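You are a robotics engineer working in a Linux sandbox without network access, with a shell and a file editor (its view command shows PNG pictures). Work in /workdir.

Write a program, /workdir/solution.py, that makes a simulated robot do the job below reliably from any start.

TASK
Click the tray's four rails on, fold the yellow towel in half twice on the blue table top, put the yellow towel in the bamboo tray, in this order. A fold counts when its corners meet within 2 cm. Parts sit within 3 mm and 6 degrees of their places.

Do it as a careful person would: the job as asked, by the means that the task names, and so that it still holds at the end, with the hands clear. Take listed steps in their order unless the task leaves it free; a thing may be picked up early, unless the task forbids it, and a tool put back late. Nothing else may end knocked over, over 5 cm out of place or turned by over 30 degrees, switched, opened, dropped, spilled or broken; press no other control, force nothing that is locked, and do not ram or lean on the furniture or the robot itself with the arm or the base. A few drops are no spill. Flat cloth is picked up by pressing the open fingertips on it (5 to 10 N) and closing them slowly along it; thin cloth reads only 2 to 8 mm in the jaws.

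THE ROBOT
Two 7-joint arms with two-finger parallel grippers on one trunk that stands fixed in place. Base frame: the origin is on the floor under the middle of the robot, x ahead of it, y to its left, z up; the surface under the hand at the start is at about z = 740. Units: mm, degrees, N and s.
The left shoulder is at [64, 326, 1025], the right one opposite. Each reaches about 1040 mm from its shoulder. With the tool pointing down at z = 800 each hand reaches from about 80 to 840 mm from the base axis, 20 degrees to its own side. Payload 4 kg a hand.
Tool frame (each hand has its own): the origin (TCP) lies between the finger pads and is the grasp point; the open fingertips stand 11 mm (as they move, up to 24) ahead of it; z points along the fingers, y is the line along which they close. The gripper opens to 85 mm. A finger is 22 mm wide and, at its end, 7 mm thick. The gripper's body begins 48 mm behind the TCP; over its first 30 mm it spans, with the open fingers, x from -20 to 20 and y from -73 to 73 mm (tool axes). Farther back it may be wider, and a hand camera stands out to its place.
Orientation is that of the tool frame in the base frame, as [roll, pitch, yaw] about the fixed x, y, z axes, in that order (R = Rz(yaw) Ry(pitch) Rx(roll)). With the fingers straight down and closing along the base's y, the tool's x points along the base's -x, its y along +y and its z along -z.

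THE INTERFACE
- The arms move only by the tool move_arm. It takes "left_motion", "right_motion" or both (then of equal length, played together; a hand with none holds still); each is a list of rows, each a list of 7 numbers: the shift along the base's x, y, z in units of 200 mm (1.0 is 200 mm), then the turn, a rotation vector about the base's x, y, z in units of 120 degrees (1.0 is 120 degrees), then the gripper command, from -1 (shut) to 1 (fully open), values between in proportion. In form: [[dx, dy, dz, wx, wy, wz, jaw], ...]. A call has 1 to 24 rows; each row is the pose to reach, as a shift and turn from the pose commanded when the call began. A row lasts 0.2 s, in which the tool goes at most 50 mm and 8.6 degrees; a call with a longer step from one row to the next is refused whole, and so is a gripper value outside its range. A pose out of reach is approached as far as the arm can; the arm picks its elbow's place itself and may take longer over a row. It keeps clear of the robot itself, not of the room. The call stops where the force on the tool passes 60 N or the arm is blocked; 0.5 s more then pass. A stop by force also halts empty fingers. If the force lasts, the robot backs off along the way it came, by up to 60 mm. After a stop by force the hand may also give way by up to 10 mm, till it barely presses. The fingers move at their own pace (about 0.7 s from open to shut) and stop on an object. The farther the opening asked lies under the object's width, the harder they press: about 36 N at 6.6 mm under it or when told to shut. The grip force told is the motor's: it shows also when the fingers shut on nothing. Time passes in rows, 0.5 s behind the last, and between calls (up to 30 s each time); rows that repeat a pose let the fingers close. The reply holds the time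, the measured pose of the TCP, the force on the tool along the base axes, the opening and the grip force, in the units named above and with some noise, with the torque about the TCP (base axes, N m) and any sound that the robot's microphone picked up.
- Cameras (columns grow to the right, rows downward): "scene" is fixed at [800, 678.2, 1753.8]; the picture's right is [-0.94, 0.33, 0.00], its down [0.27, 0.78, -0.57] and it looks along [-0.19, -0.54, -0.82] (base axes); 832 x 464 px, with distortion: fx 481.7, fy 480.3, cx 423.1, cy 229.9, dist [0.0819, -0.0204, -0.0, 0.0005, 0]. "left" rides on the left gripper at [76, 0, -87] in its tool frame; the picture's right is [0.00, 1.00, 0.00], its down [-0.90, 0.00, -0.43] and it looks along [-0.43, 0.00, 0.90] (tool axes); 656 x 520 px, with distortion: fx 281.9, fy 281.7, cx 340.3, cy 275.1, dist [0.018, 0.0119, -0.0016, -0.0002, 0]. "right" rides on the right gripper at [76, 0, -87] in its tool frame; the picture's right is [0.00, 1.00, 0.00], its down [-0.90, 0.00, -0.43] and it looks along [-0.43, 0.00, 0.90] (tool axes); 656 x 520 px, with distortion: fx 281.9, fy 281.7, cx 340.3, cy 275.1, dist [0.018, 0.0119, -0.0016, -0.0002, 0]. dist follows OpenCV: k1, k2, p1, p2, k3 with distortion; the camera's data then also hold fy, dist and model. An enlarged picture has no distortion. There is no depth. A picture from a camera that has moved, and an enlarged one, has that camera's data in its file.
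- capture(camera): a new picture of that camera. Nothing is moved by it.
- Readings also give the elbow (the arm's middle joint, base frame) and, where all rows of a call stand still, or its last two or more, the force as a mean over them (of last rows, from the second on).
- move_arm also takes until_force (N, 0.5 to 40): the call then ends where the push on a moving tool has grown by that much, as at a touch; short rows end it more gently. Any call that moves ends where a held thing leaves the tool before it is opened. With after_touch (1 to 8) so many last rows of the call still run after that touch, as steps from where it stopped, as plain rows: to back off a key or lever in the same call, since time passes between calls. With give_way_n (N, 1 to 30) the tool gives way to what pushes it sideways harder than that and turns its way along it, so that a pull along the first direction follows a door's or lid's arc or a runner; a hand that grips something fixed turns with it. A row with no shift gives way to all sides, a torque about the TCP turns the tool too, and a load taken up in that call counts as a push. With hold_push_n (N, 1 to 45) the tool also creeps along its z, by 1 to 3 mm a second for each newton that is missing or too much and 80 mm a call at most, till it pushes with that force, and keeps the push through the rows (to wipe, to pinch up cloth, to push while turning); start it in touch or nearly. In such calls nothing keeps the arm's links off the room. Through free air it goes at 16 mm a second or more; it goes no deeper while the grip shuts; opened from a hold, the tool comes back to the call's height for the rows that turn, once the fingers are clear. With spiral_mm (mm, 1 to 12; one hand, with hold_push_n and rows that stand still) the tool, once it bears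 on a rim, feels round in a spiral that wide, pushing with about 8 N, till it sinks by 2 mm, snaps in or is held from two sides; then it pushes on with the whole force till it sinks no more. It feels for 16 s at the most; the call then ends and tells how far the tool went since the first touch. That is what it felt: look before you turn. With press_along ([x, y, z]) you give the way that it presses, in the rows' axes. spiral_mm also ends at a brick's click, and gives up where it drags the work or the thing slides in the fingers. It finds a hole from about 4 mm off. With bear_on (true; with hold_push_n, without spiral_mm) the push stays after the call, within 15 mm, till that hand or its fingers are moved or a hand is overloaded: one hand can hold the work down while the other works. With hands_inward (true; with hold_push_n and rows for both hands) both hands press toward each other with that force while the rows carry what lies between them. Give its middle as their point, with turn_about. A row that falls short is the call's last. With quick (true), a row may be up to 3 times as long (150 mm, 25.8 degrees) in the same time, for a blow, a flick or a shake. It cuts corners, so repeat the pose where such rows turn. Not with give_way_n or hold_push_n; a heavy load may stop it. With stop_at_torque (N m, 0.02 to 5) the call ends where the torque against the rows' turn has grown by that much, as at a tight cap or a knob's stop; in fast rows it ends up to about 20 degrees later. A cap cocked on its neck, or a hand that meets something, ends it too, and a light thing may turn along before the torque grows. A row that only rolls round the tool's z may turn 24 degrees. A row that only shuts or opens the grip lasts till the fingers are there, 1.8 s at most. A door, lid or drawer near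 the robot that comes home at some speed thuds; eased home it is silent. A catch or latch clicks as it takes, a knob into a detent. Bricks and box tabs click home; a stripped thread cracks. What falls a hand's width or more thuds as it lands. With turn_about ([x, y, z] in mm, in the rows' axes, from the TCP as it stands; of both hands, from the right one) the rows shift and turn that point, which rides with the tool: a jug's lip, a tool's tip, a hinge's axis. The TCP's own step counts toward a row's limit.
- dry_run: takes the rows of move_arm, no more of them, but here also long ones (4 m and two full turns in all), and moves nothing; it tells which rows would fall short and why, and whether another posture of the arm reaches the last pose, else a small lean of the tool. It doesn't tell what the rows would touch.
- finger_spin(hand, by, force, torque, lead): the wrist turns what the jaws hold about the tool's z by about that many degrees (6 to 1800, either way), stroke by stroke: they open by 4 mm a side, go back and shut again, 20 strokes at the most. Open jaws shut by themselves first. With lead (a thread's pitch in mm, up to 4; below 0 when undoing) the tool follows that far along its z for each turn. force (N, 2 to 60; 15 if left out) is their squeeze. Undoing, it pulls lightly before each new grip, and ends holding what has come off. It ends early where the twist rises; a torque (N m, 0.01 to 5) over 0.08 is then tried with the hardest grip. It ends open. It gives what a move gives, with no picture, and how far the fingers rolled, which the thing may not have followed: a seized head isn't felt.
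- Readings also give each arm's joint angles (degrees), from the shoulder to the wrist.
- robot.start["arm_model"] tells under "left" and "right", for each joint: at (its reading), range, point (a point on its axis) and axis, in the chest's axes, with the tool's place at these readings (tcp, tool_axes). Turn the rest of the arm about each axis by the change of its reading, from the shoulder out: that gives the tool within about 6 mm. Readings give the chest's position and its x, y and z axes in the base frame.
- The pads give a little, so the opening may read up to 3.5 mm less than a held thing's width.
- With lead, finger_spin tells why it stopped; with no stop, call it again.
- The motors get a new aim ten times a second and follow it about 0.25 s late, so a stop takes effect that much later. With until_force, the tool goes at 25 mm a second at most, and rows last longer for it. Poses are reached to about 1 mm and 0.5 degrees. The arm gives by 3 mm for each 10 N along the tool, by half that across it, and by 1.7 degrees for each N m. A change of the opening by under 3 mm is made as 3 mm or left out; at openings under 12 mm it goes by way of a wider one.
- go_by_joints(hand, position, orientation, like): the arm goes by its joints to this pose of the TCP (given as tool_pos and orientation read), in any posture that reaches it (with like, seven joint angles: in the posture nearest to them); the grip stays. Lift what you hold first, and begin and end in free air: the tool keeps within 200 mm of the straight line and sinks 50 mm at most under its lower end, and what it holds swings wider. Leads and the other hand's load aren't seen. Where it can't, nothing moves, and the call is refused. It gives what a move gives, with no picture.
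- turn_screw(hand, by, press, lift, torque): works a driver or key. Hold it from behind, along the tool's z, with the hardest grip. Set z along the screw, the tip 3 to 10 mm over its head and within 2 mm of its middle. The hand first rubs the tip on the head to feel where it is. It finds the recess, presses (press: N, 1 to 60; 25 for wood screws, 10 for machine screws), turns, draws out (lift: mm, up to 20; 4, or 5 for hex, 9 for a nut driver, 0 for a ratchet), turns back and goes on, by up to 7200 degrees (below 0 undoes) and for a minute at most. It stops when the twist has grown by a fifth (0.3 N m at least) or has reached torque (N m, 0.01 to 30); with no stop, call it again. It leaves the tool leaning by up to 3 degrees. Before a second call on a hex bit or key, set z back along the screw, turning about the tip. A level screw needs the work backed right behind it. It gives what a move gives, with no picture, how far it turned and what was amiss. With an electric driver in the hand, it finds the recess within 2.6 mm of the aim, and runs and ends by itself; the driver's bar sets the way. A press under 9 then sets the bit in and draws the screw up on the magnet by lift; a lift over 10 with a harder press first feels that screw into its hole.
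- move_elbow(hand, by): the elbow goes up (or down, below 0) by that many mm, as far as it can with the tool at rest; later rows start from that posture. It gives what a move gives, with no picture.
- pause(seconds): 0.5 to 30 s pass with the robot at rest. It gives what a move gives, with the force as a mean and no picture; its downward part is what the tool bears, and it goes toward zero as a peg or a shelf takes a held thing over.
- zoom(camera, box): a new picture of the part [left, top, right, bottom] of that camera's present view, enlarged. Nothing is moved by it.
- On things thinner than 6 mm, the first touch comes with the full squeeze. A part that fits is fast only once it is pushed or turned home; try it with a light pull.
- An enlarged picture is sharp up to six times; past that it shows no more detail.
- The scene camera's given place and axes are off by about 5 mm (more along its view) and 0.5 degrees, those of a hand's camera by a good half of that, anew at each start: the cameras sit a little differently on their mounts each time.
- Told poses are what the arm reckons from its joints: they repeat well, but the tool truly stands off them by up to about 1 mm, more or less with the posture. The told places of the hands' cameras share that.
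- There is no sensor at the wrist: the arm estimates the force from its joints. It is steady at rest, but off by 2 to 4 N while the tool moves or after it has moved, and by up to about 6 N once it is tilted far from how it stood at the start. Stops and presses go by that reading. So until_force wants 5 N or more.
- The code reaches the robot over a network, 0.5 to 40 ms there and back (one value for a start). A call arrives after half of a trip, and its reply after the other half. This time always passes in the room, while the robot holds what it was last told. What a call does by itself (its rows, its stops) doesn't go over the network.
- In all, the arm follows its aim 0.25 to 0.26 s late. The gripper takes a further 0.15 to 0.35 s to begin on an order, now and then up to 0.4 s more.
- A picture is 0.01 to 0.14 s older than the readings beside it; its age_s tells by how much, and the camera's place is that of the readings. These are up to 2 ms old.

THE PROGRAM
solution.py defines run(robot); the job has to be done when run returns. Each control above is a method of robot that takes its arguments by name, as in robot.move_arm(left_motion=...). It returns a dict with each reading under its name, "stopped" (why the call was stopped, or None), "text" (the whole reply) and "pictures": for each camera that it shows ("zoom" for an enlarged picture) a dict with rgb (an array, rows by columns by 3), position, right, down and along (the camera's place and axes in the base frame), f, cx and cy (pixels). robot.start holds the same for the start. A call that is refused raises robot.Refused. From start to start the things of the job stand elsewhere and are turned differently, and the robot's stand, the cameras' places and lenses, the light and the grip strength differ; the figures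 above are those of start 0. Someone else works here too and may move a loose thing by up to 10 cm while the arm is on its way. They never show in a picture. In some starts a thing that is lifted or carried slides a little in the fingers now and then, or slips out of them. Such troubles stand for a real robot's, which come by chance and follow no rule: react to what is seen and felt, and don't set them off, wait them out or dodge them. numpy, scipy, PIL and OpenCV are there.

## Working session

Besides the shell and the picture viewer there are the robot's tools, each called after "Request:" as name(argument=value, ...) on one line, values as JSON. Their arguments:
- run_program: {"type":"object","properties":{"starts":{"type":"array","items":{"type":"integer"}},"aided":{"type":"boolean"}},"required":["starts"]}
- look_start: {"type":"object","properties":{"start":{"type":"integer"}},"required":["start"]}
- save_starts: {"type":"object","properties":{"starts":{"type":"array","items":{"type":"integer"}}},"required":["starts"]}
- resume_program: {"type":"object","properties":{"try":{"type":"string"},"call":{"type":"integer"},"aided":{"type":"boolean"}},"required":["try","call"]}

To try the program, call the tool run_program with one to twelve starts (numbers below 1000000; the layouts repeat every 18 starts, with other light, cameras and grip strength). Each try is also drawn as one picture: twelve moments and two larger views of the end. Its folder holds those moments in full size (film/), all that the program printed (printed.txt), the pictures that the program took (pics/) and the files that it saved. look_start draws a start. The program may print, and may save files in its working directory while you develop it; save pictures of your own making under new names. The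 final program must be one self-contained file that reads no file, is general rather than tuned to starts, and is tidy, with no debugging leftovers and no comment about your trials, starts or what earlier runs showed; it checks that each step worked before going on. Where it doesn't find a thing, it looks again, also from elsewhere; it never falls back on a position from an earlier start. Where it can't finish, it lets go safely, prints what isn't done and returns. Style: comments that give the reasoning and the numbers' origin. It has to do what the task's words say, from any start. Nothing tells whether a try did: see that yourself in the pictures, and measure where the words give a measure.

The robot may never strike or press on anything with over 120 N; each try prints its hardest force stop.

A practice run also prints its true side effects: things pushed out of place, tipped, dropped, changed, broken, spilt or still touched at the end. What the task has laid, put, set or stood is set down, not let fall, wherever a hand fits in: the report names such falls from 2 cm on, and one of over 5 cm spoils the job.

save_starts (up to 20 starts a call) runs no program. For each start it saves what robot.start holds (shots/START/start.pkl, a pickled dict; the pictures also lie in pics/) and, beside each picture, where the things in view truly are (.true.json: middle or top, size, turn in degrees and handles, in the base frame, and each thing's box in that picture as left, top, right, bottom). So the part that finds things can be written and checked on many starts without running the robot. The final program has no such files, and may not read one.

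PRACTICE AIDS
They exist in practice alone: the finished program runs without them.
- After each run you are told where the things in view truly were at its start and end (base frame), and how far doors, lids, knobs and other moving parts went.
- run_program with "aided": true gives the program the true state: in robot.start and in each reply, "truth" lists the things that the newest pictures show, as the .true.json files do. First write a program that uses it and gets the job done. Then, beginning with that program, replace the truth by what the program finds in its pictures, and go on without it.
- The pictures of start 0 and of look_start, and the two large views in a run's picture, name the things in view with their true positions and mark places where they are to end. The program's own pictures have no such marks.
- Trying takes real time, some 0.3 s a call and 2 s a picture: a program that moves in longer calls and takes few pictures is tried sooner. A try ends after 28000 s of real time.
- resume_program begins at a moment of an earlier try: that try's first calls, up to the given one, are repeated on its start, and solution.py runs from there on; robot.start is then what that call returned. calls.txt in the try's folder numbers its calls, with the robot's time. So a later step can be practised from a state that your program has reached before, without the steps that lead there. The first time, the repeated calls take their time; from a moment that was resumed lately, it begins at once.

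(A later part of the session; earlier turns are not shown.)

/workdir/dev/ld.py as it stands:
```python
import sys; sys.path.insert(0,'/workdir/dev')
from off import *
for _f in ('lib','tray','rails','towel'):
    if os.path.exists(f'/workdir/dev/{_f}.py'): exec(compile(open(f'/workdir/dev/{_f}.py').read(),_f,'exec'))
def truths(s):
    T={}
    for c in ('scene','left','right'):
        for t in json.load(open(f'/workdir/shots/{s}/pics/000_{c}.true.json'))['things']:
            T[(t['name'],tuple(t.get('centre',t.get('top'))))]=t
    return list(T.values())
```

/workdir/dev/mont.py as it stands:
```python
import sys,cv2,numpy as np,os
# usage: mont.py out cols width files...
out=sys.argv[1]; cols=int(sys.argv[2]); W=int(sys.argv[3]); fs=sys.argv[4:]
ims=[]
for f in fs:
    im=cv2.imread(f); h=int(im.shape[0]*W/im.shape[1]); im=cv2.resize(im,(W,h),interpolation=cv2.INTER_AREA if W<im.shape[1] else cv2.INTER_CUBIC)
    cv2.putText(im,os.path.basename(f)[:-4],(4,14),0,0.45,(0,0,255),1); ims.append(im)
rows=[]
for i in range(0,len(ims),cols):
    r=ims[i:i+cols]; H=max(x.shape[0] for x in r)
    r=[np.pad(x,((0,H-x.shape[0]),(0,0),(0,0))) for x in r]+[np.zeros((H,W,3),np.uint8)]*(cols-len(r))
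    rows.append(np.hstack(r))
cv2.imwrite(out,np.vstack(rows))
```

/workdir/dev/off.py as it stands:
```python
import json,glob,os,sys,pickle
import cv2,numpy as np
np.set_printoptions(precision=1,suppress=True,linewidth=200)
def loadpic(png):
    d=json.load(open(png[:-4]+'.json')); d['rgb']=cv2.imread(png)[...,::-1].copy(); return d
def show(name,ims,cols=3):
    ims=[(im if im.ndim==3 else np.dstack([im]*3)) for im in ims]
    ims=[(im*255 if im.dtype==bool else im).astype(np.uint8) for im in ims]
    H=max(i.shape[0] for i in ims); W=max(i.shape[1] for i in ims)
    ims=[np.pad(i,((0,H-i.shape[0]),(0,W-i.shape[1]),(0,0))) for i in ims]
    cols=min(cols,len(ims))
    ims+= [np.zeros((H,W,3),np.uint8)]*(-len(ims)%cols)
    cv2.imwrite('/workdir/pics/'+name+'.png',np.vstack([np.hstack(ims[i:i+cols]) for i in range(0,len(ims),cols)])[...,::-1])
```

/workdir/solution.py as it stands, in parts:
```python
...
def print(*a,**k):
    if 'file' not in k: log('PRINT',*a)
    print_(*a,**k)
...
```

View /workdir/pics/m.png

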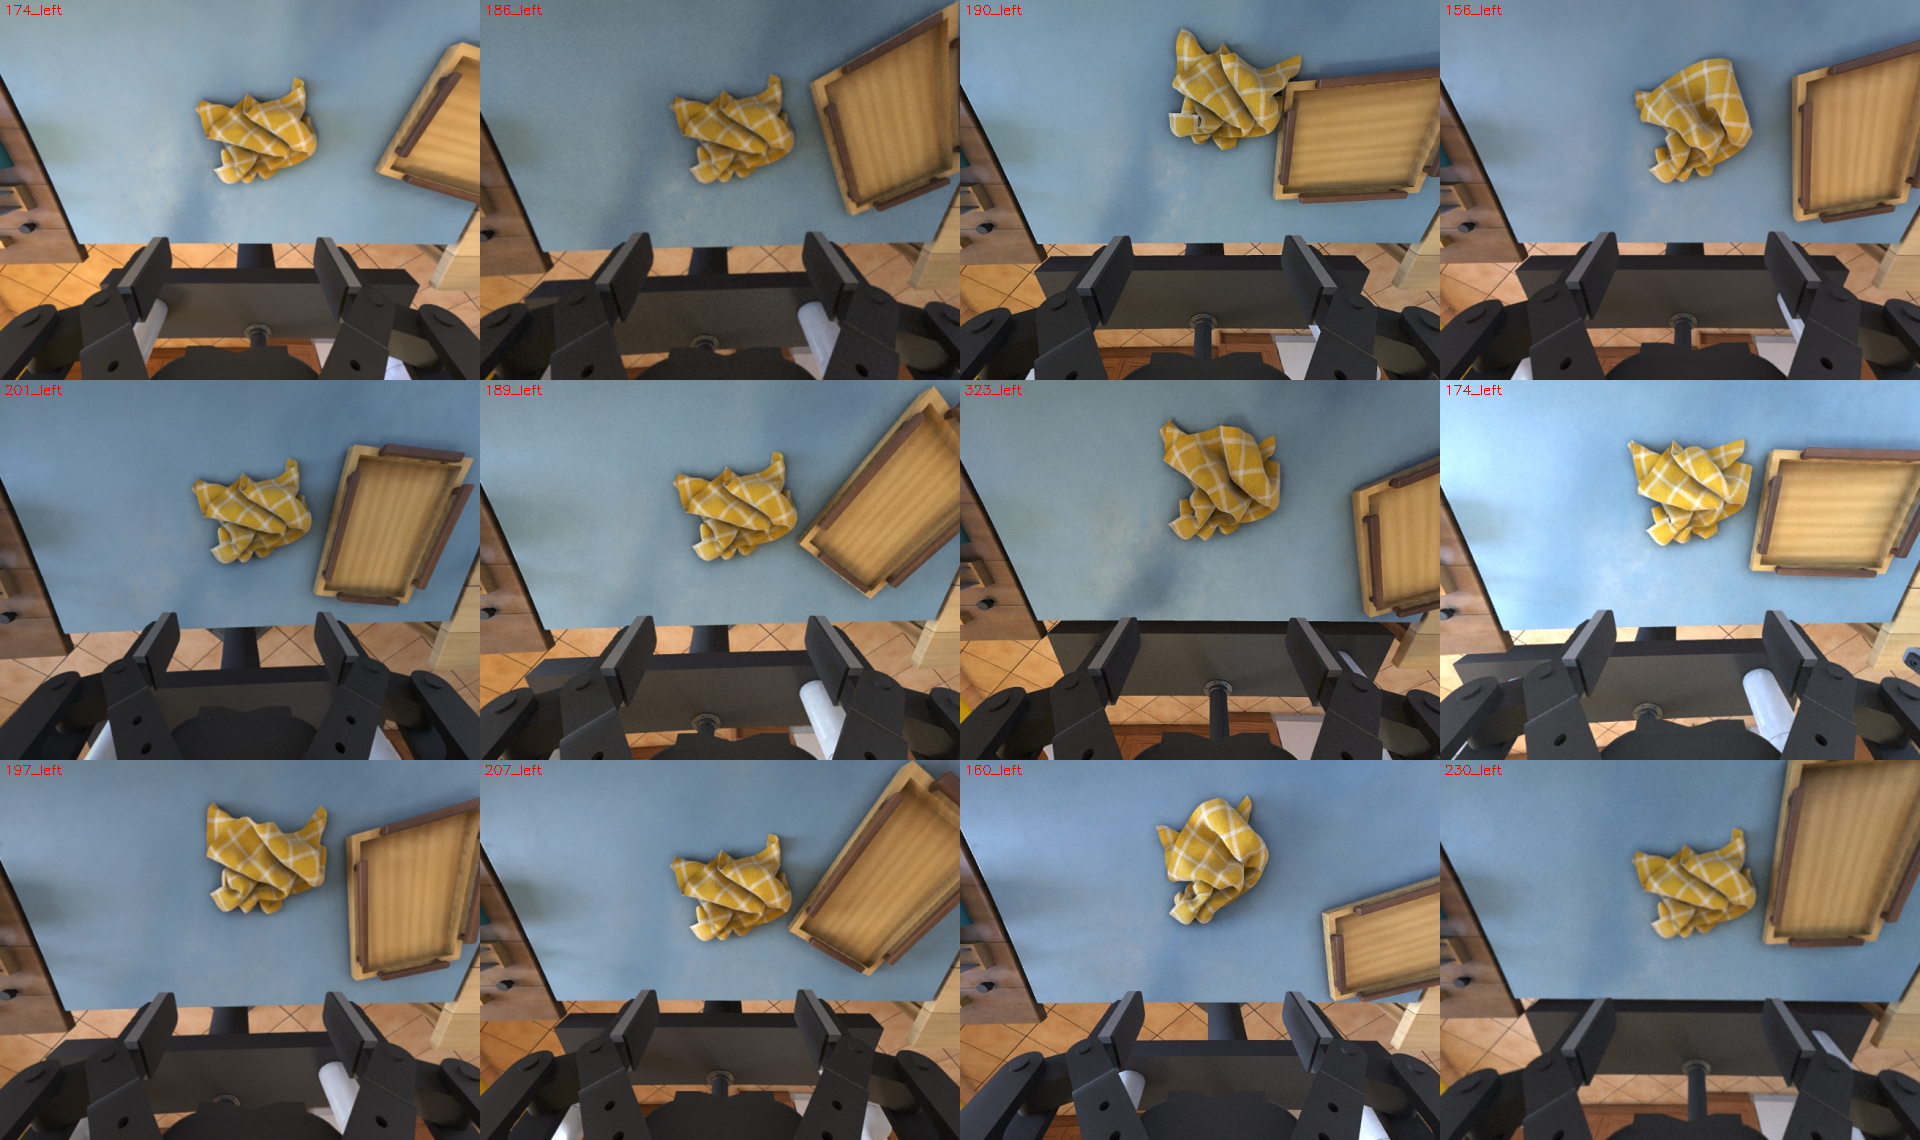

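```bash
cd /workdir; for r in 007 008 009 010 011 012 013 014 015 016 017 018 019 020 021 022; do echo $r $(ls runs/${r}_start0/pics | grep png | tr '\n' ' '); done; ls runs/022_start0; cat runs/014_start0/log.txt | cut -c1-220 | head -60
```

```text
007 000_left.png 000_right.png 000_scene.png 002_right.png 005_right.png 007_right.png 010_left.png 017_right.png 024_right.png 028_right.png 034_right.png 036_left.png 045_right.png 054_right.png 057_right.png 064_right.png 066_left.png 073_right.png 081_right.png 084_right.png 090_right.png 093_left.png 101_right.png 110_right.png 113_right.png 119_right.png
008 120_right.png 121_scene.png 128_scene.png 131_scene.png 133_right.png 135_scene.png 137_scene.png 139_right.png 144_right.png 148_scene.png 149_left.png 153_scene.png 155_left.png 159_left.png 162_scene.png 167_scene.png 169_left.png
009 121_right.png 125_scene.png 133_scene.png 136_scene.png 138_right.png 140_scene.png 142_scene.png
010 121_right.png 133_scene.png 135_right.png 137_scene.png 144_left.png 151_right.png 155_scene.png 163_left.png
011 121_right.png 133_scene.png 135_right.png 137_scene.png 144_left.png 152_right.png 155_scene.png 163_left.png
012 146_left.png 153_right.png 161_left.png 163_scene.png 166_scene.png 171_left.png
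013 147_left.png 155_scene.png 159_left.png 166_left.png 168_scene.png 171_scene.png 175_right.png 181_right.png 183_scene.png 186_scene.png 191_left.png
014 194_left.png 195_scene.png 196_left.png 204_scene.png 205_left.png 206_right.png 208_scene.png 209_left.png 212_scene.png 213_left.png 214_right.png 224_left.png
015 227_left.png 228_left.png 236_scene.png 237_left.png 238_right.png 240_scene.png 242_scene.png 243_left.png 246_scene.png 247_left.png 248_right.png 250_scene.png 251_left.png 252_right.png 254_scene.png 261_left.png
016 264_left.png 265_scene.png 266_left.png 272_scene.png 273_right.png 276_scene.png 277_zoom.png 280_scene.png 281_right.png 283_scene.png 284_right.png 286_scene.png 287_right.png 292_right.png 293_zoom.png 299_scene.png 300_right.png 302_scene.png 303_zoom.png 305_scene.png 308_scene.png 309_right.png 314_right.png
017 228_left.png 229_scene.png 234_scene.png 235_left.png 236_right.png 239_scene.png 242_scene.png 243_left.png 246_scene.png 247_left.png 248_right.png 251_scene.png 252_left.png 258_left.png 259_scene.png 264_scene.png 265_left.png 266_right.png 269_scene.png 272_scene.png 273_left.png 275_scene.png 276_left.png 277_right.png 279_scene.png 280_left.png 286_left.png
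018 265_left.png 266_scene.png 272_right.png 274_scene.png 275_zoom.png 280_right.png 286_left.png 289_scene.png 290_zoom.png 295_left.png 300_left.png 302_scene.png 303_zoom.png 308_left.png 313_left.png 315_scene.png 316_zoom.png 321_left.png 323_left.png
019 172_scene.png 173_scene.png 177_left.png 185_scene.png 189_scene.png 194_left.png 200_scene.png 201_left.png 203_scene.png 205_scene.png 206_left.png
020 228_left.png 229_scene.png 230_scene.png 241_scene.png 246_left.png 252_scene.png 253_left.png 255_scene.png 257_scene.png 258_left.png 261_scene.png 262_left.png 268_left.png
021 270_left.png 271_scene.png 276_scene.png 277_left.png 279_scene.png 281_scene.png 282_left.png 284_scene.png 285_left.png 291_left.png 298_right.png 300_scene.png 301_zoom.png 302_right.png 304_scene.png 306_scene.png 307_right.png 311_right.png
022 294_left.png 295_scene.png 300_left.png 302_left.png 303_zoom.png 307_scene.png 309_left.png 311_left.png 315_right.png
calls.txt
film
film.png
log.txt
pics
printed.txt
solution.py
start corners [[469.0, 406.0, 741.0], [480.0, -45.0, 741.0], [738.0, -39.0, 741.0], [742.0, 394.0, 742.0]] sides [273. 451. 258. 433.] open 0.88 top 771.0
   shut left [497.  384.9 765.6  91.3   0.5   0.1   0. ] w 2.9 F [-1.3  0.   7. ]  {}
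   shut right [506.8 -21.8 765.6 -88.5   0.5   0.1   0. ] w 2.2 F [0.4 1.9 7. ]  {}
pinched corners [[496.0, 406.0, 743.0], [488.0, -32.0, 741.0], [752.0, -42.0, 741.0], [756.0, 405.0, 757.0]] sides [260. 438. 264. 447.] open 0.92 top 760.0
    left [ 687.6  385.6 1098.3   90.     7.6    0.8    0. ] w 2.9 F [-0.6  0.8 -0.6]  {}
    right [ 681.7  -29.9 1092.4  -90.2   15.8    7.7    0. ] w 2.2 F [-0.7 -1.9 -1.2]  {}
hang corners [[690.0, 407.0, 1075.0], [692.0, -21.0, 1039.0], [709.0, -43.0, 820.0], [735.0, 390.0, 819.0]] sides [260. 430. 221. 434.] open 0.17 top 1088.0
    left [399.8 385.9 775.7  90.1  -0.2   0.1   0. ] w 2.9 F [-0.2  1.6 -1.7]  {}
    right [400.2 -26.  775.5 -89.9   0.1   0.3   0. ] w 2.2 F [-0.6 -2.  -0.4]  {}
laid corners [[399.0, 407.0, 753.0], [406.0, -20.0, 741.0], [651.0, -45.0, 741.0], [661.0, 403.0, 757.0]] sides [262. 427. 246. 448.] open 0.86 top 767.0
   touch left [400.5 386.1 765.9  90.   -0.2   0.1   0. ] w 2.9 F [-0.8 -0.6  1. ] stopped in row 4 (left hand): the force on the tool changed  {}
   opened left [400.4 385.7 762.6  89.9  -0.1   0.2  50. ] w 50.4 F [-2.2  2.6  4.4]  {}
   touch right [400.8 -26.2 766.4 -89.9   0.1   0.3   0. ] w 2.2 F [-1.5 -0.2 -0.5] stopped in row 4 (right hand): the force on the tool changed {}
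   opened right [400.4 -25.7 762.4 -89.9  -0.    0.6  50. ] w 50.4 F [-2.  -1.8  5.7]  {}
top corners [[366.0, 413.0, 741.0], [378.0, -21.0, 741.0], [651.0, -45.0, 741.0], [662.0, 402.0, 757.0]] sides [297. 434. 274. 447.] open 0.9 top 760.0
```

```bash
cd /workdir; r(){ echo runs/0$1_start0/pics/$2.png; }; python3 dev/mont.py pics/m.png 4 480 $(r 08 133_right) $(r 08 144_right) $(r 08 155_left) $(r 08 169_left) $(r 12 171_left) $(r 13 159_left) $(r 13 191_left) $(r 14 224_left) $(r 19 206_left) $(r 20 246_left) $(r 20 268_left) $(r 21 291_left) $(r 21 301_zoom) $(r 21 311_right) $(r 15 261_left) $(r 16 277_zoom)
```

```text
(no output)
```

View /workdir/pics/m.png

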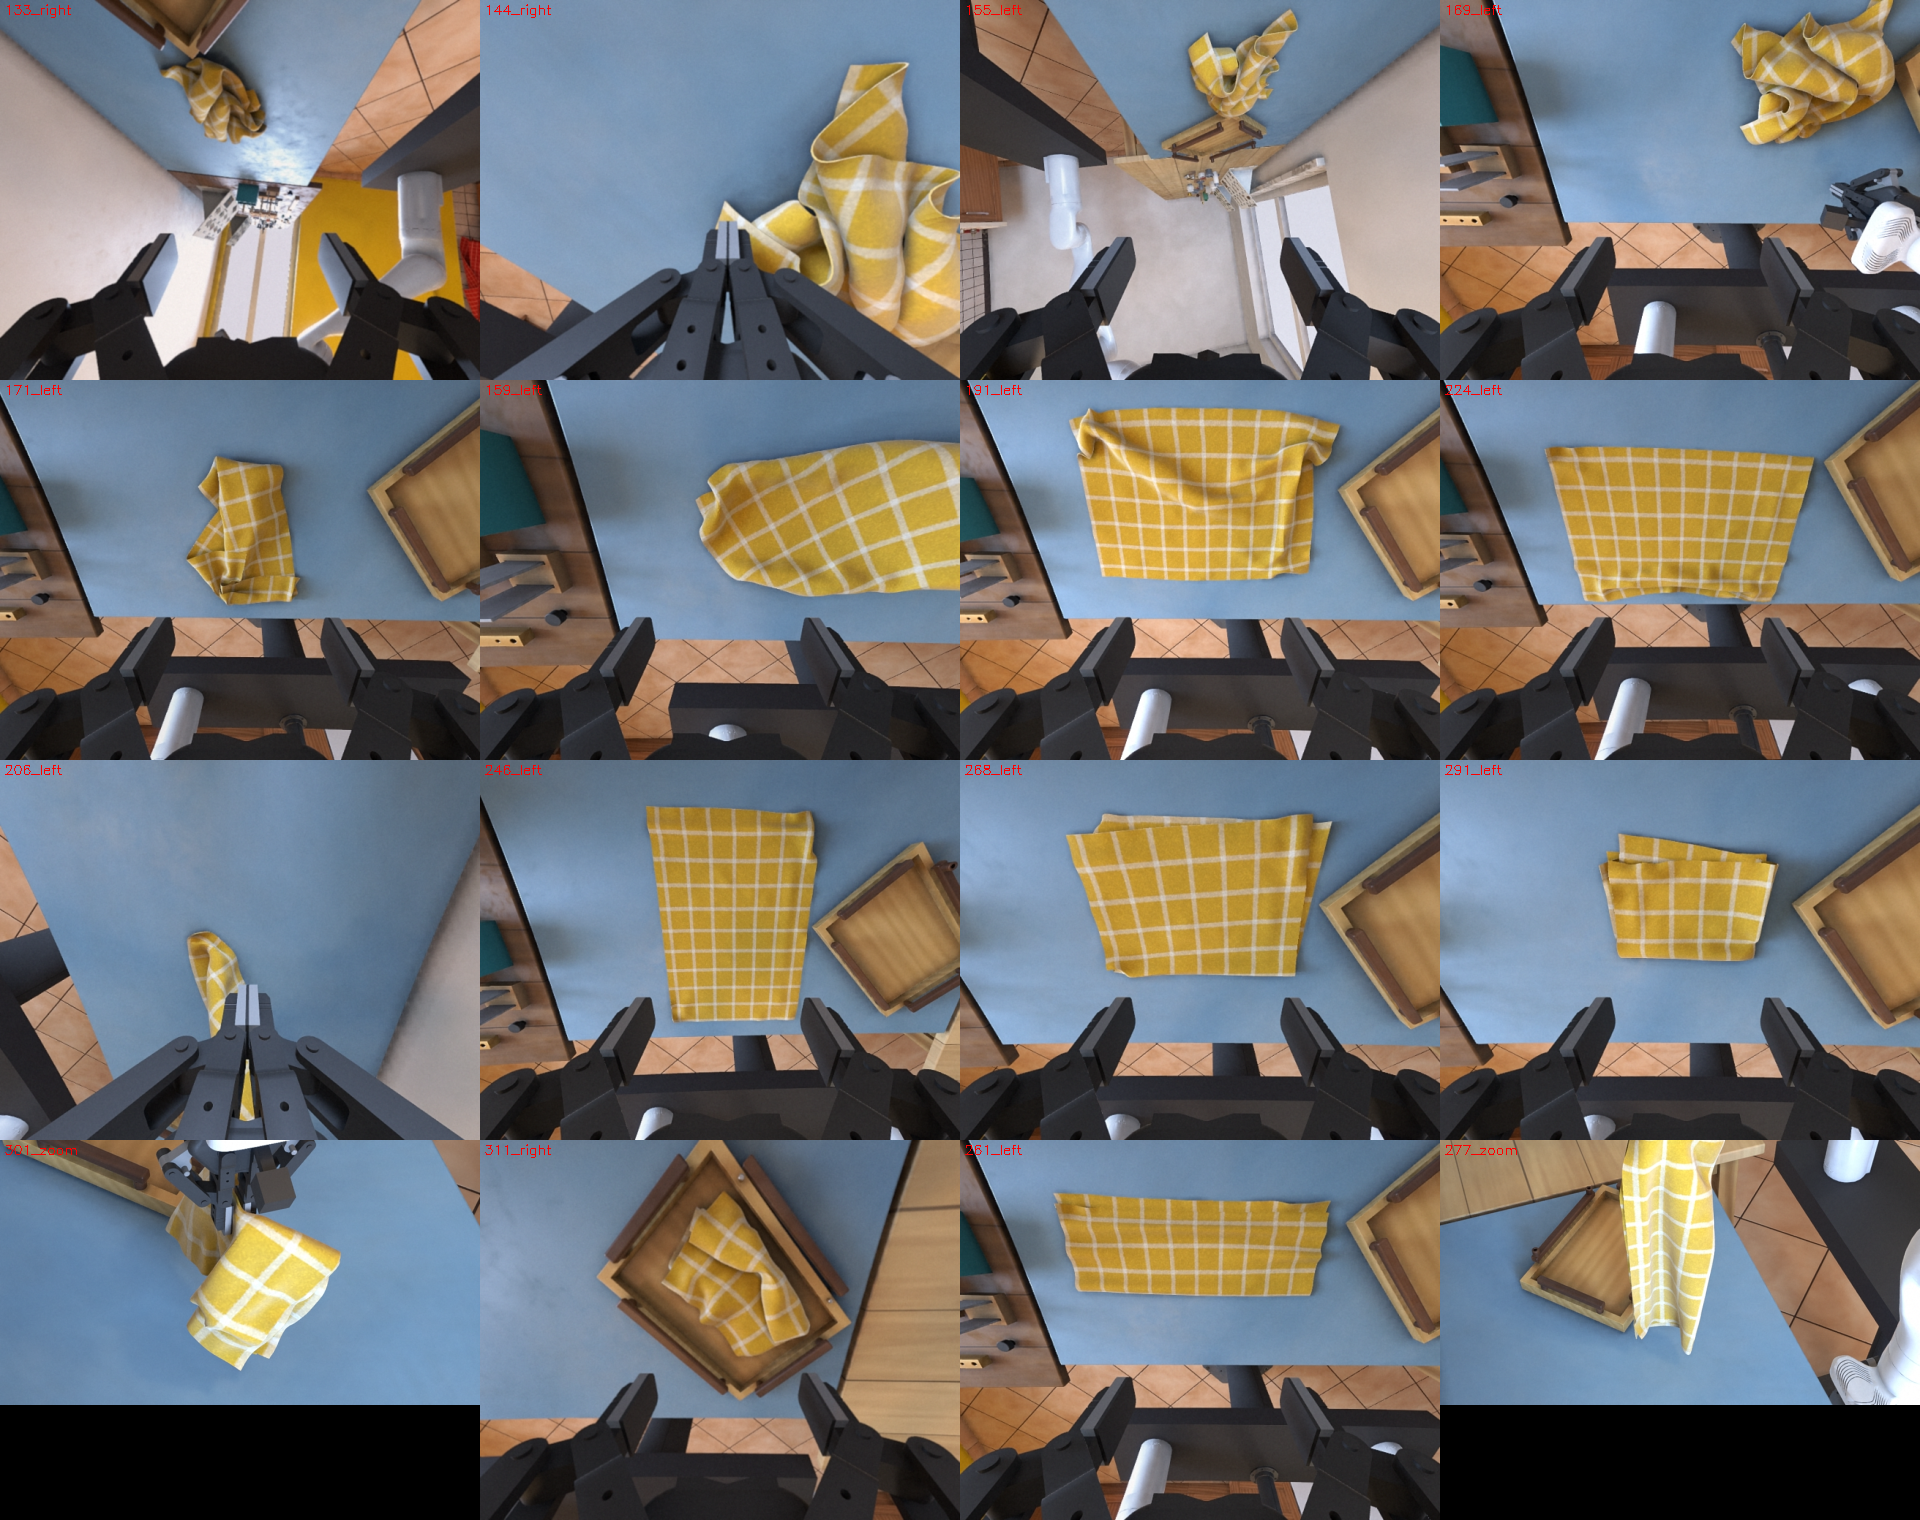

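```bash
cd /workdir; r(){ echo runs/0$1_start0/pics/$2.png; }; python3 dev/mont.py pics/m.png 4 480 $(r 18 265_left) $(r 18 275_zoom) $(r 18 280_right) $(r 18 290_zoom) $(r 18 295_left) $(r 18 303_zoom) $(r 18 316_zoom) $(r 18 323_left) $(r 22 300_left) $(r 22 303_zoom) $(r 22 311_left) $(r 22 315_right); cat runs/018_start0/log.txt | cut -c1-170; sed -n '/^def run/,$p' runs/018_start0/solution.py; cat runs/022_start0/log.txt | cut -c1-170;  sed -n '/^def run/,$p' runs/022_start0/solution.py
```

```text
== both on, sym
   shut right [635.9  12.  766.6  -0.2   0.1  -0.2   0. ] w 11.5 F [-0.2  0.9  6.5]  {}
pinched corners [[689.0, 409.0, 745.0], [679.0, -9.0, 741.0], [662.0, -10.0, 746.0], [677.0, 402.0, 757.0]] sides [ 18. 418.  18. 412.] open 0.49 top 767.0
   up right [632.9  37.5 830.6  -0.2  -0.3  -0.2   0. ] w 11.5 F [-0.1 -0.5 -0.7]  {}
up corners [[689.0, 409.0, 745.0], [676.0, -7.0, 747.0], [660.0, 37.0, 790.0], [677.0, 402.0, 757.0]] sides [ 18. 416.  64. 367.] open 0.48 top 824.0
   down right [637.1  12.1 767.   -0.2   0.3   0.3   0. ] w 11.5 F [ 0.3 -1.4  6.7]  {}
   opened right [637.1 -12.5 759.9   0.1   0.3   0.4  64. ] w 65.2 F [-0.9  0.8  6.1]  {}
after corners [[689.0, 407.0, 745.0], [677.0, -41.0, 747.0], [655.0, 21.0, 743.0], [678.0, 398.0, 757.0]] sides [ 19. 448.  66. 378.] open 0.51 top 769.0
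== fence, pinned, tilt 2
   shut left [648.7 382.5 766.2  -0.1   0.3  -1.8   0. ] w 2.2 F [0.4 4.3 7. ]  {}
pinched corners [[666.0, 404.0, 750.0], [682.0, -32.0, 746.0], [661.0, 32.0, 743.0], [653.0, 383.0, 765.0]] sides [ 29. 436.  67. 352.] open 0.49 top 770.0
   up left [647.1 354.7 830.2  -0.2  -0.1  -2.    0. ] w 2.2 F [-2.   1.3 -3. ]  {}
up corners [[689.0, 416.0, 750.0], [682.0, -32.0, 746.0], [661.0, 32.0, 743.0], [652.0, 355.0, 829.0]] sides [106. 448.  67. 334.] open 0.49 top 829.0
   down left [649.1 383.3 765.9  -0.1   0.5  -1.7   0. ] w 2.2 F [-1.6  2.2  6.2]  {}
   opened left [650.3 417.1 759.6  -0.1   0.5  -2.   70. ] w 61.9 F [-2.4  0.6  9.8]  {}
after corners [[697.0, 457.0, 747.0], [691.0, 6.0, 746.0], [670.0, 70.0, 743.0], [673.0, 412.0, 758.0]] sides [ 52. 451.  67. 342.] open 0.5 top 770.0
== both on, pinned 10N
   shut left [592.8 269.7 766.5  90.2   0.7   0.1   0. ] w 10.8 F [ 3.8  1.4 10.3]  {}
pinched corners [[697.0, 433.0, 745.0], [695.0, 23.0, 747.0], [665.0, 83.0, 746.0], [664.0, 397.0, 757.0]] sides [ 50. 410.  67. 314.] open 0.44 top 772.0
   up left [563.1 269.4 829.8  90.2  -0.1   0.2   0. ] w 9.7 F [-1.8 -0.8 -1.1]  {}
up corners [[690.0, 413.0, 745.0], [697.0, 39.0, 744.0], [661.0, 97.0, 742.0], [652.0, 383.0, 756.0]] sides [ 50. 374.  68. 286.] open 0.41 top 827.0
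   down left [594.  270.2 769.3  90.1   0.4   0.1   0. ] w 9.4 F [-0.8  0.6  5.5]  {}
   opened left [626.7 270.3 758.2  90.5   0.4   0.3  76. ] w 76.3 F [-2.7  0.6  4.8]  {}
after corners [[690.0, 432.0, 746.0], [696.0, 31.0, 742.0], [666.0, 92.0, 742.0], [657.0, 395.0, 758.0]] sides [ 51. 401.  68. 304.] open 0.45 top 785.0
== fence sym
   shut left [662.5 108.9 765.8  89.9  -2.   -0.1   0. ] w 5.0 F [-0.1  1.6  6.5]  {}
pinched corners [[688.0, 436.0, 746.0], [697.0, 60.0, 766.0], [663.0, 93.0, 744.0], [657.0, 397.0, 758.0]] sides [ 51. 377.  52. 304.] open 0.41 top 781.0
   up left [636.4 110.  830.6  90.   -2.    0.1   0. ] w 5.0 F [-0.5  1.8 -1.7]  {}
up corners [[686.0, 440.0, 747.0], [662.0, 49.0, 825.0], [637.0, 94.0, 809.0], [658.0, 398.0, 759.0]] sides [ 52. 399.  54. 309.] open 0.38 top 834.0
   down left [662.9 108.8 766.1  89.9  -2.2  -0.4   0. ] w 5.0 F [-3.5  1.6  6.8]  {}
   opened left [694.4 108.4 756.8  89.8  -2.   -0.6  70. ] w 71.3 F [-4.2  1.4  5.4]  {}
after corners [[686.0, 440.0, 747.0], [721.0, 44.0, 741.0], [686.0, 95.0, 744.0], [658.0, 398.0, 759.0]] sides [ 52. 398.  62. 305.] open 0.45 top 779.0
top corners [[686.0, 440.0, 747.0], [721.0, 44.0, 741.0], [686.0, 95.0, 744.0], [658.0, 398.0, 759.0]] sides [ 52. 398.  62. 305.] open 0.45 top 779.0
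def run(robot):
    A = Arms(robot); A.q['right'][3]=0; A.q['left'][3]=0
    r=robot.capture(camera='scene'); S=View(r['pictures']['scene'])
    A.move(left=pose([450,400,1020],0))
    cycle(A,robot,S,'right',[635,-24+62],[0,-1],50,'both on, sym',pin=0,hd=0)
    A.move(right=pose([450,-280,1020],0))
    cycle(A,robot,S,'left',[648,424-45],[0,1],56,'fence, pinned, tilt 2',pin=1,tilt=2,hd=0)
    cycle(A,robot,S,'left',[665-75,270],[1,0],62,'both on, pinned 10N',pin=1,push=10,hd=90)
    cycle(A,robot,S,'left',[678-45,110],[1,0],56,'fence sym',pin=0,tilt=2,hd=90)
    top(A,robot,'left',[580,190],1000)
   shut left [568.  175.8 767.7  89.8   4.7  -0.    0. ] w 10.8 F [ 0.5 -0.9  7.4]  {}
   shut right [567.   14.2 766.5  90.2   4.6   0.    0. ] w 5.0 F [0.8 1.3 8.8]  {}
pinched corners [[709.0, 183.0, 747.0], [677.0, 199.0, 753.0], [690.0, 207.0, 741.0], [671.0, 210.0, 759.0]] sides [48. 36. 19. 26.] open 0.23 top 776.0
    left [614.2 178.7 948.6  90.   -0.6   0.3   0. ] w 10.8 F [-1.7 -1.3  0. ]  {}
    right [613.5  10.7 947.6  90.   -0.7  -0.4   0. ] w 4.7 F [-1.2  0.2 -0.9]  {}
hang corners [[633.0, 86.0, 741.0], [626.0, 188.0, 819.0], [626.0, 174.0, 770.0], [616.0, 91.0, 741.0]] sides [ 18. 129.  51.  88.] open 0.1 top 951.0
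    left [ 701.9 -225.7  960.1   43.    25.5  -22.4    0. ] w 10.1 F [-0.7  3.  -0.6]  {}
    right [ 591.4 -346.5  963.7   42.9    0.1   -0.1    0. ] w 4.3 F [-0.8 -0.2 -1.4]  {}
over corners [[651.0, -294.0, 749.0], [725.0, -232.0, 834.0], [711.0, -234.0, 781.0], [602.0, -267.0, 749.0]] sides [ 56. 129.  55. 118.] open 0.12 top 968.0
    left [ 645.6 -163.1  782.1   43.1    8.5   -8.8    0. ] w 10.1 F [-1.1 -0.4  0.1]  {}
    right [ 526.2 -276.9  783.4   42.8    7.    -7.3    0. ] w 5.0 F [1.7 0.4 1.4]  {}
in corners [[640.0, -342.0, 754.0], [709.0, -218.0, 749.0], [712.0, -234.0, 749.0], [592.0, -269.0, 749.0]] sides [ 88. 142.  16. 125.] open 0.19 top 790.0
opened corners [[639.0, -339.0, 749.0], [705.0, -212.0, 749.0], [709.0, -230.0, 749.0], [589.0, -266.0, 749.0]] sides [ 88. 143.  18. 125.] open 0.21 top 792.0
top corners [[639.0, -339.0, 749.0], [705.0, -211.0, 749.0], [708.0, -229.0, 749.0], [589.0, -266.0, 749.0]] sides [ 88. 144.  18. 125.] open 0.22 top 792.0
def run(robot):
    A = Arms(robot); A.q['right'][3]=0; A.q['left'][3]=0
    r=robot.capture(camera='scene'); S=View(r['pictures']['scene'])
    span=64; gap=165; mid=np.array([566,95.])
    P=lambda z,w:pair(mid,90,gap,z,opening=w,lean=(4,0))
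    A.move(**P(860,span)); A.move(**P(755,span))
    A.move(left=A.q['left'],right=A.q['right'],rest=6,hold_push_n=7)
    A.move(**{h:[changed(A.q[h],opening=w) for w in np.linspace(span-4,0,13)] for h in HANDS},rest=2,hold_push_n=7); brief(A,'left','shut'); brief(A,'right','shut')
    tw(robot,'pinched','left')
    path(A,[pair(mid+[50,0],90,gap,930)],step=15); tw(robot,'hang','left'); zoom_at(robot,S,[620,95,860],170)
    T=np.array([611,-247.]); d=way(133)
    Q=lambda s,z,l=0: pair(T+s*d,43,gap,z,lean=-l*d)
    path(A,[Q(-60,940)],step=20); tw(robot,'over')
    path(A,[Q(-72,748+122),Q(33,758,10)],step=15); tw(robot,'in','left')
    A.move(**{h:[changed(A.q[h],opening=w,shift=at(d,0)*(w-A.width(h))/2) for w in np.linspace(14,54,8)] for h in HANDS},rest=2); tw(robot,'opened','left')
    A.move(**{h:changed(A.q[h],shift=(0,0,100)) for h in HANDS})
    A.move(left=pose([450,250,1000],0))
    c=top(A,robot,'right',T,950)
```

View /workdir/pics/m.png

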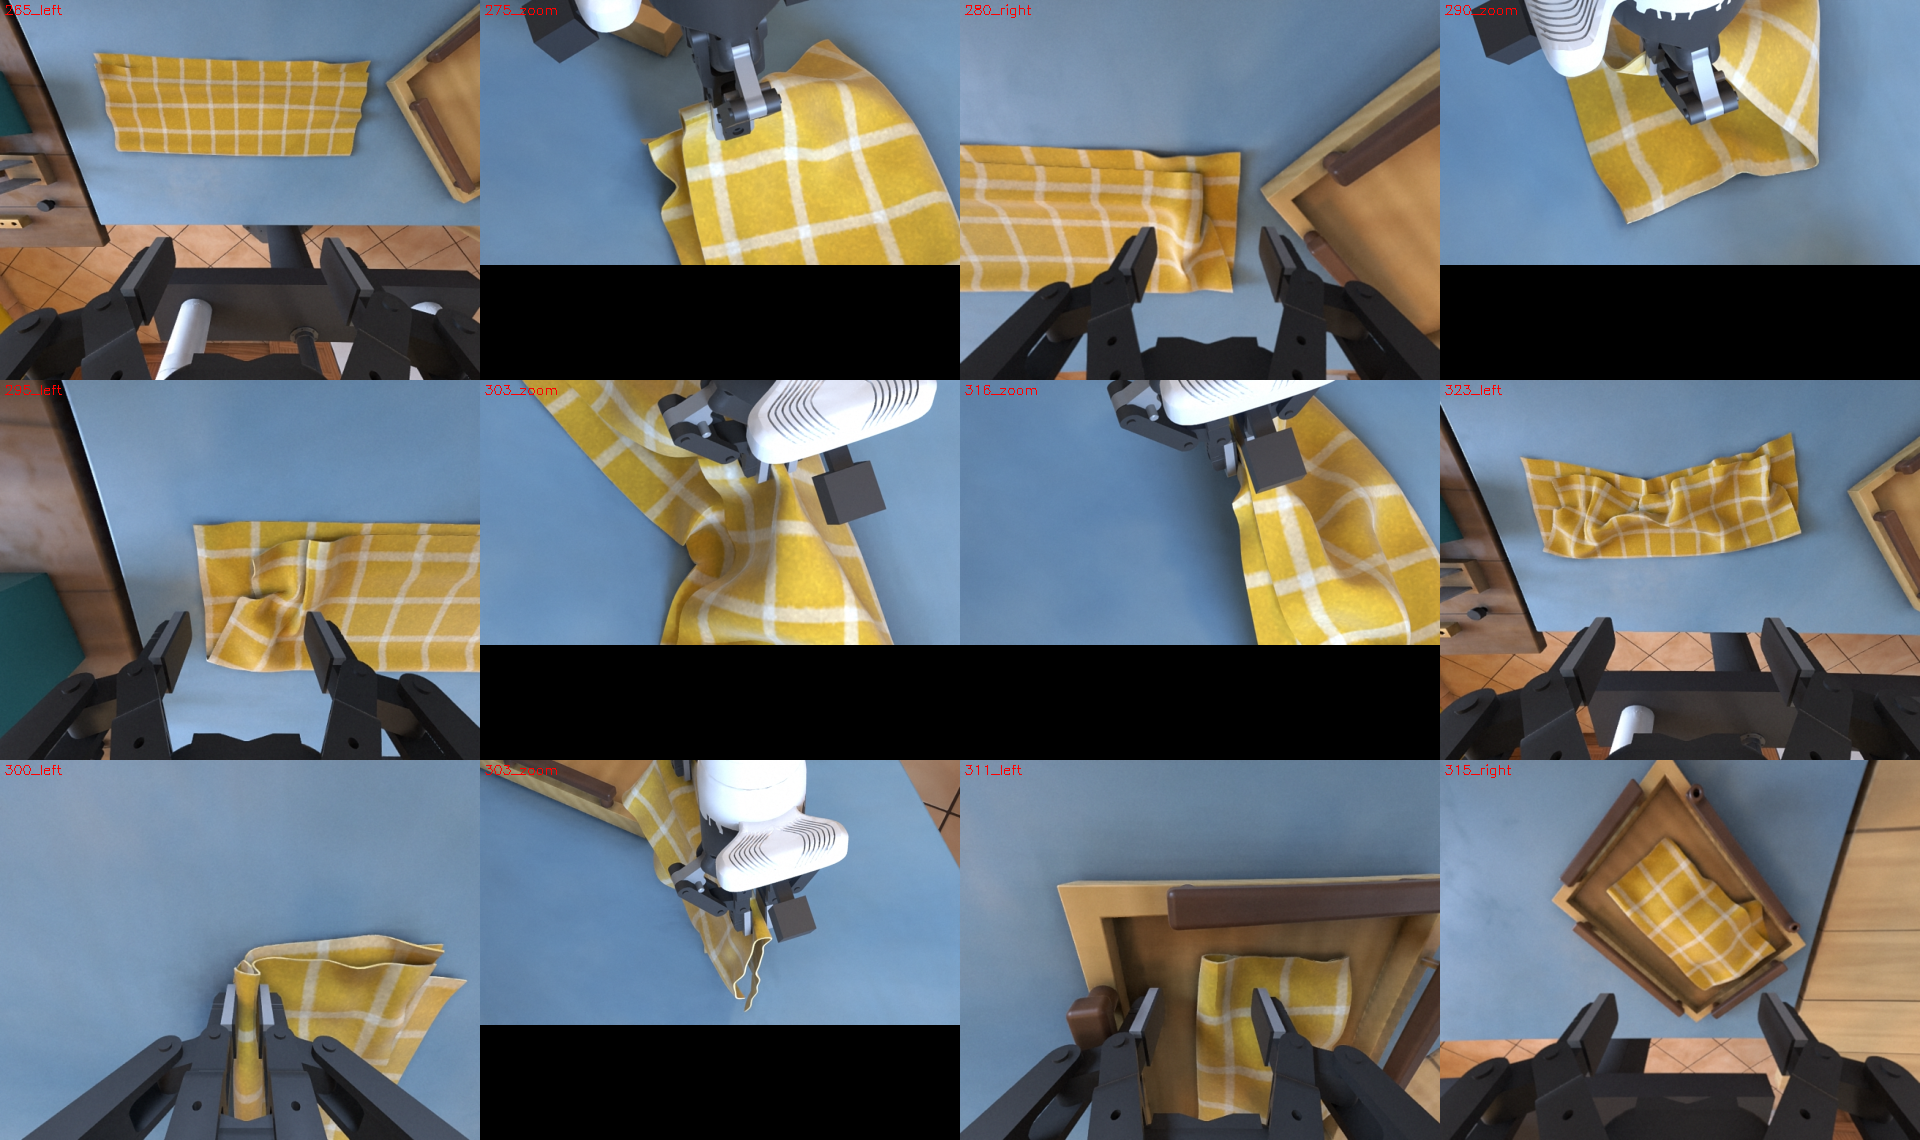

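```bash
cd /workdir; ls shots | tr '\n' ' '; cat > dev/t1.py <<'E'
from ld import *
ims=[]
for s in range(18):
    T=[t for t in truths(s) if 'towel' in t['name'] and 'own_corners' in t]
    t=T[0]; c=np.array(t['own_corners'])
    p=loadpic(f'/workdir/shots/{s}/pics/000_scene.png')
    print(s,(c[:,:2]-c[:,:2].mean(0)).round().astype(int).tolist(),c[:,2],t.get('size'),t['lies_open'])
print(t)
E
cd dev; python3 t1.py; cat ../runs/021_start0/log.txt | cut -c1-150 | head -24; sed -n '/^def run/,$p' ../runs/021_start0/solution.py; cat ../runs/020_start0/log.txt | cut -c1-150
```

```text
0 1 10 11 12 13 14 15 16 17 2 3 4 5 6 7 8 9 0 [[-73, 69], [-76, -74], [102, -93], [48, 97]] [741. 741. 741. 741.] None 0.22
1 [[-73, 69], [-76, -74], [102, -93], [48, 97]] [741. 741. 741. 741.] None 0.22
2 [[-56, 87], [-104, -54], [73, -99], [88, 65]] [741. 749. 742. 751.] None 0.21
3 [[-73, 69], [-76, -74], [102, -93], [48, 97]] [741. 741. 741. 741.] None 0.22
4 [[-38, 101], [-102, -30], [52, -138], [87, 67]] [741. 746. 741. 748.] None 0.21
5 [[-80, 72], [-70, -64], [105, -96], [45, 88]] [741. 741. 744. 741.] None 0.24
6 [[-73, 69], [-76, -74], [102, -93], [48, 97]] [741. 741. 741. 741.] None 0.22
7 [[-73, 69], [-76, -74], [102, -93], [48, 97]] [741. 741. 741. 741.] None 0.22
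8 [[-73, 69], [-76, -74], [102, -93], [48, 97]] [741. 741. 741. 741.] None 0.22
9 [[-73, 69], [-76, -74], [102, -93], [48, 97]] [741. 741. 741. 741.] None 0.22
10 [[-76, 87], [-81, -62], [75, -112], [82, 88]] [741. 741. 741. 741.] None 0.23
11 [[-74, 77], [-80, -69], [84, -109], [70, 100]] [741. 744. 742. 746.] None 0.22
12 [[-65, 91], [-95, -56], [83, -117], [76, 83]] [741. 741. 741. 741.] None 0.22
13 [[-73, 69], [-76, -74], [102, -93], [48, 97]] [741. 741. 741. 741.] None 0.22
14 [[-98, 74], [-64, -74], [104, -79], [58, 80]] [741. 741. 745. 761.] None 0.22
15 [[-73, 69], [-76, -74], [102, -93], [48, 97]] [741. 741. 741. 741.] None 0.22
16 [[-77, 84], [-90, -74], [95, -98], [71, 89]] [741. 741. 744. 741.] None 0.25
17 [[-73, 69], [-76, -74], [102, -93], [48, 97]] [741. 741. 741. 741.] None 0.22
{'name': 'yellow towel', 'centre': [519.0, -41.0, 760.0], 'corners': [[433.0, 41.0, 744.0], [492.0, -144.0, 763.0], [628.0, -117.0, 745.0], [579.0, 87.0, 741.0]], 'top_z': 809.0, 'own_corners': [[458.0, 59.0, 741.0], [455.0, -84.0, 741.0], [633.0, -103.0, 741.0], [579.0, 87.0, 741.0]], 'lies_open': 0.22, 'box': [410, 157, 585, 303]}
   shut left [708.8 111.7 766.7   1.7   0.2   0.    0. ] w 4.0 F [-1.6 -0.4  7.4]  {}
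   shut right [548.7 109.7 766.4   1.4  -0.    0.2   0. ] w 6.8 F [ 0.6 -0.4  7.1]  {}
pinched corners [[742.0, -20.0, 748.0], [750.0, 7.0, 741.0], [744.0, 238.0, 741.0], [729.0, 193.0, 741.0]] sides [214.  29. 231.  47.] open 0.39 top 7
    left [705.3 112.2 905.    1.6   1.4  -0.5   0. ] w 4.0 F [-1.8  0.8 -2.1]  {}
    right [544.4 105.5 904.7   1.4  -0.2  -0.    0. ] w 5.0 F [ 1.2  0.1 -0.2]  {}
hang corners [[725.0, 69.0, 750.0], [737.0, 86.0, 779.0], [743.0, 135.0, 758.0], [742.0, 111.0, 787.0]] sides [58. 36. 54. 38.] open 0.13 top 915.0
    left [735.3 171.  899.8  89.4   2.2  -0.2   0. ] w 4.0 F [-1.1 -1.1 -1.8]  {}
    right [729.4   8.6 899.   90.2  10.9   5.6   0. ] w 5.0 F [-0.6 -0.9 -0.2]  {}
hang2 corners [[745.0, 185.0, 741.0], [747.0, 199.0, 771.0], [737.0, 208.0, 752.0], [755.0, 208.0, 780.0]] sides [46. 33. 23. 33.] open 0.08 top 909.0
    left [574.7 170.9 772.2  90.4  35.    0.    0. ] w 4.0 F [ 2.9 -0.2  1.9]  {}
    right [575.7   7.6 773.5  90.   34.8   0.1   0. ] w 5.0 F [-0.6  1.7 -0.2]  {}
down corners [[730.0, 184.0, 749.0], [699.0, 201.0, 752.0], [710.0, 205.0, 741.0], [693.0, 212.0, 759.0]] sides [47. 35. 16. 26.] open 0.24 top 779.0
top corners [[731.0, 182.0, 748.0], [701.0, 198.0, 752.0], [711.0, 203.0, 741.0], [694.0, 209.0, 759.0]] sides [47. 34. 16. 25.] open 0.27 top 770.0
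   shut right [586.8  91.1 766.7  89.9   3.7   0.1   0. ] w 8.6 F [-0.1  0.3  5.7]  {}
pinched corners [[703.0, 188.0, 747.0], [669.0, 201.0, 754.0], [680.0, 208.0, 741.0], [661.0, 210.0, 760.0]] sides [49. 37. 18. 27.] open 0.23 top 777
    right [628.8  86.8 947.7  89.9   5.8   4.7   0. ] w 8.3 F [ 0.4 -1.8 -1.8]  {}
hang corners [[651.0, 154.0, 797.0], [639.0, 150.0, 829.0], [632.0, 138.0, 784.0], [624.0, 154.0, 800.0]] sides [27. 34. 47. 24.] open 0.11 top 959.0
over corners [[622.0, -171.0, 827.0], [616.0, -164.0, 861.0], [599.0, -160.0, 817.0], [616.0, -148.0, 833.0]] sides [25. 35. 47. 26.] open 0.1 top 995
in corners [[646.0, -176.0, 749.0], [673.0, -204.0, 749.0], [633.0, -153.0, 751.0], [649.0, -175.0, 749.0]] sides [ 3. 39. 65. 27.] open 0.19 top 800.
top corners [[646.0, -175.0, 749.0], [674.0, -204.0, 750.0], [635.0, -148.0, 749.0], [649.0, -174.0, 749.0]] sides [ 3. 40. 68. 30.] open 0.2 top 800.
def run(robot):
    A = Arms(robot); A.q['right'][3]=0; A.q['left'][3]=0
    r=robot.capture(camera='scene'); S=View(r['pictures']['scene'])
    c=cfold(A,robot,S,np.array([708,112.]),np.array([546,108.]),80,312,720,90)
    A.move(left=pose([450,400,1020],0))
    h='right'; xc=720-156+8
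    gpinch(A,h,[xc+52,90],[-1,0],72,pin=0,tilt=3,hd=90); tw(robot,'pinched',h)
    A.move(right=reaching(h,[xc+60,90,930],90,opening=0),step=15); brief(A,h); c=tw(robot,'hang'); zoom_at(robot,S,[xc+60,90,860],170); robot.capture(camera=h)
    T=np.array([611,-247.]); d=way(133)
    Q=lambda s,z,l=0: reaching(h,at(T+s*d,z),43,l*d,opening=0)
    A.move(right=Q(70,960),step=25); tw(robot,'over')
    A.move(right=[Q(75,748+135),Q(-60,765,15)],step=15); tw(robot,'in'); robot.capture(camera=h)
    A.grip(h,40); A.move(right=changed(A.q[h],shift=(0,0,100)))
    c=top(A,robot,h,T,950)
start corners [[366.0, 413.0, 741.0], [378.0, -21.0, 741.0], [651.0, -45.0, 741.0], [662.0, 402.0, 757.0]] sides [297. 434. 274. 447.] open 0.9 top 76
    left [631.7 -13.2 873.1  -5.2   0.2   0.2  50. ] w 50.0 F [-2.2  0.   0. ]  {}
    right [412.3   6.8 873.3  -5.4  -0.3  -0.2  50. ] w 50.4 F [-1.3 -0.8  0. ]  {}
    joints [ 31.  58.   0.  43.   0.  78. -26.] [ 40.  35.  -6.  92.   4.  53. -52.]
   down left [632.1 -15.5 762.3  -5.2   0.3  -0.2  50. ] w 50.4 F [-1.   0.9  6.2]  {}
   down right [412.9   5.3 762.2  -5.    0.2  -0.1  50. ] w 50.8 F [-1.2 -2.1  8.1]  {}
   shut left [633.5 -14.9 765.8  -5.1   0.3  -0.3   0. ] w 4.3 F [-1.8  1.4  7.3]  {}
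   shut right [414.1   5.4 765.5  -5.    0.3   0.1   0. ] w 4.3 F [ 0.2 -1.8  6.2]  {}
    left [ 479.5  240.5 1214.1   90.3    2.1   -0.3    0. ] w 2.5 F [-1.  -0.2 -0.9]  {}
    right [ 477.2   17.3 1213.5   90.     5.8    5.     0. ] w 2.5 F [-0.7 -1.7 -1.1]  {}
   taut left [ 479.6  244.6 1214.    89.8    2.1   -0.6    0. ] w 2.5 F [-1.5 -2.   0.2] stopped in row 6 (right hand): the force on the tool changed 
   taut right [ 477.1   13.6 1212.1   89.9    5.7    5.1    0. ] w 2.5 F [-0.8  2.3 -1. ] stopped in row 6 (right hand): the force on the tool changed
    left [805.5 243.6 778.6  90.   10.2  -1.    0. ] w 2.5 F [0.  0.3 0.8]  {}
    right [802.   12.5 777.2  90.2  19.9   9.3   0. ] w 2.5 F [-1.9  0.8 -0.9]  {}
laid corners [[404.0, -51.0, 741.0], [829.0, -11.0, 741.0], [821.0, 266.0, 741.0], [413.0, 253.0, 757.0]] sides [305. 427. 277. 409.] open 0.92 top 77
top corners [[404.0, -51.0, 741.0], [845.0, -14.0, 741.0], [856.0, 263.0, 741.0], [413.0, 253.0, 757.0]] sides [305. 443. 277. 443.] open 0.98 top 757
   shut left [642.5 223.5 765.6  88.2   0.7   0.2   0. ] w 2.5 F [-0.3  2.   7.4]  {}
   shut right [633.8 -35.1 765.5  88.5   0.4   0.2   0. ] w 2.9 F [-2.6  1.5  7. ]  {}
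pinched corners [[426.0, -50.0, 741.0], [835.0, -17.0, 741.0], [836.0, 270.0, 741.0], [442.0, 257.0, 757.0]] sides [308. 410. 287. 395.] open 0.88 top
    left [639.9 225.1 993.9  88.3  -0.6  -0.3   0. ] w 2.5 F [-2.3 -0.2 -1.8]  {}
    right [632.6 -36.1 993.5  88.1  -0.6  -0.3   0. ] w 2.9 F [ 0.3  0.8 -0.7]  {}
hang corners [[636.0, -53.0, 759.0], [634.0, -21.0, 761.0], [634.0, 282.0, 789.0], [619.0, 250.0, 768.0]] sides [304.  32. 304.  41.] open 0.07 top 98
    left [769.9 230.5 987.2  90.1  11.7  -1.6   0. ] w 2.5 F [ 0.3 -1.  -0.6]  {}
    right [767.8 -33.5 986.5  90.   18.6   7.8   0. ] w 2.9 F [-1.1 -1.2  0. ]  {}
hang2 corners [[797.0, -44.0, 754.0], [790.0, -16.0, 757.0], [771.0, 286.0, 781.0], [763.0, 253.0, 760.0]] sides [299.  29. 304.  40.] open 0.07 top 9
    left [526.2 230.1 772.2  90.3  35.2   0.2   0. ] w 2.5 F [2.1 1.9 0.9]  {}
    right [527.3 -30.7 772.3  89.9  35.    0.2   0. ] w 2.9 F [-1.5  0.5  0.2]  {}
down corners [[745.0, -50.0, 749.0], [753.0, -28.0, 741.0], [728.0, 287.0, 741.0], [722.0, 233.0, 741.0]] sides [284.  25. 316.  54.] open 0.5 top 770
top corners [[745.0, -50.0, 749.0], [753.0, -28.0, 741.0], [729.0, 286.0, 741.0], [722.0, 233.0, 741.0]] sides [284.  25. 315.  53.] open 0.51 top 760
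```

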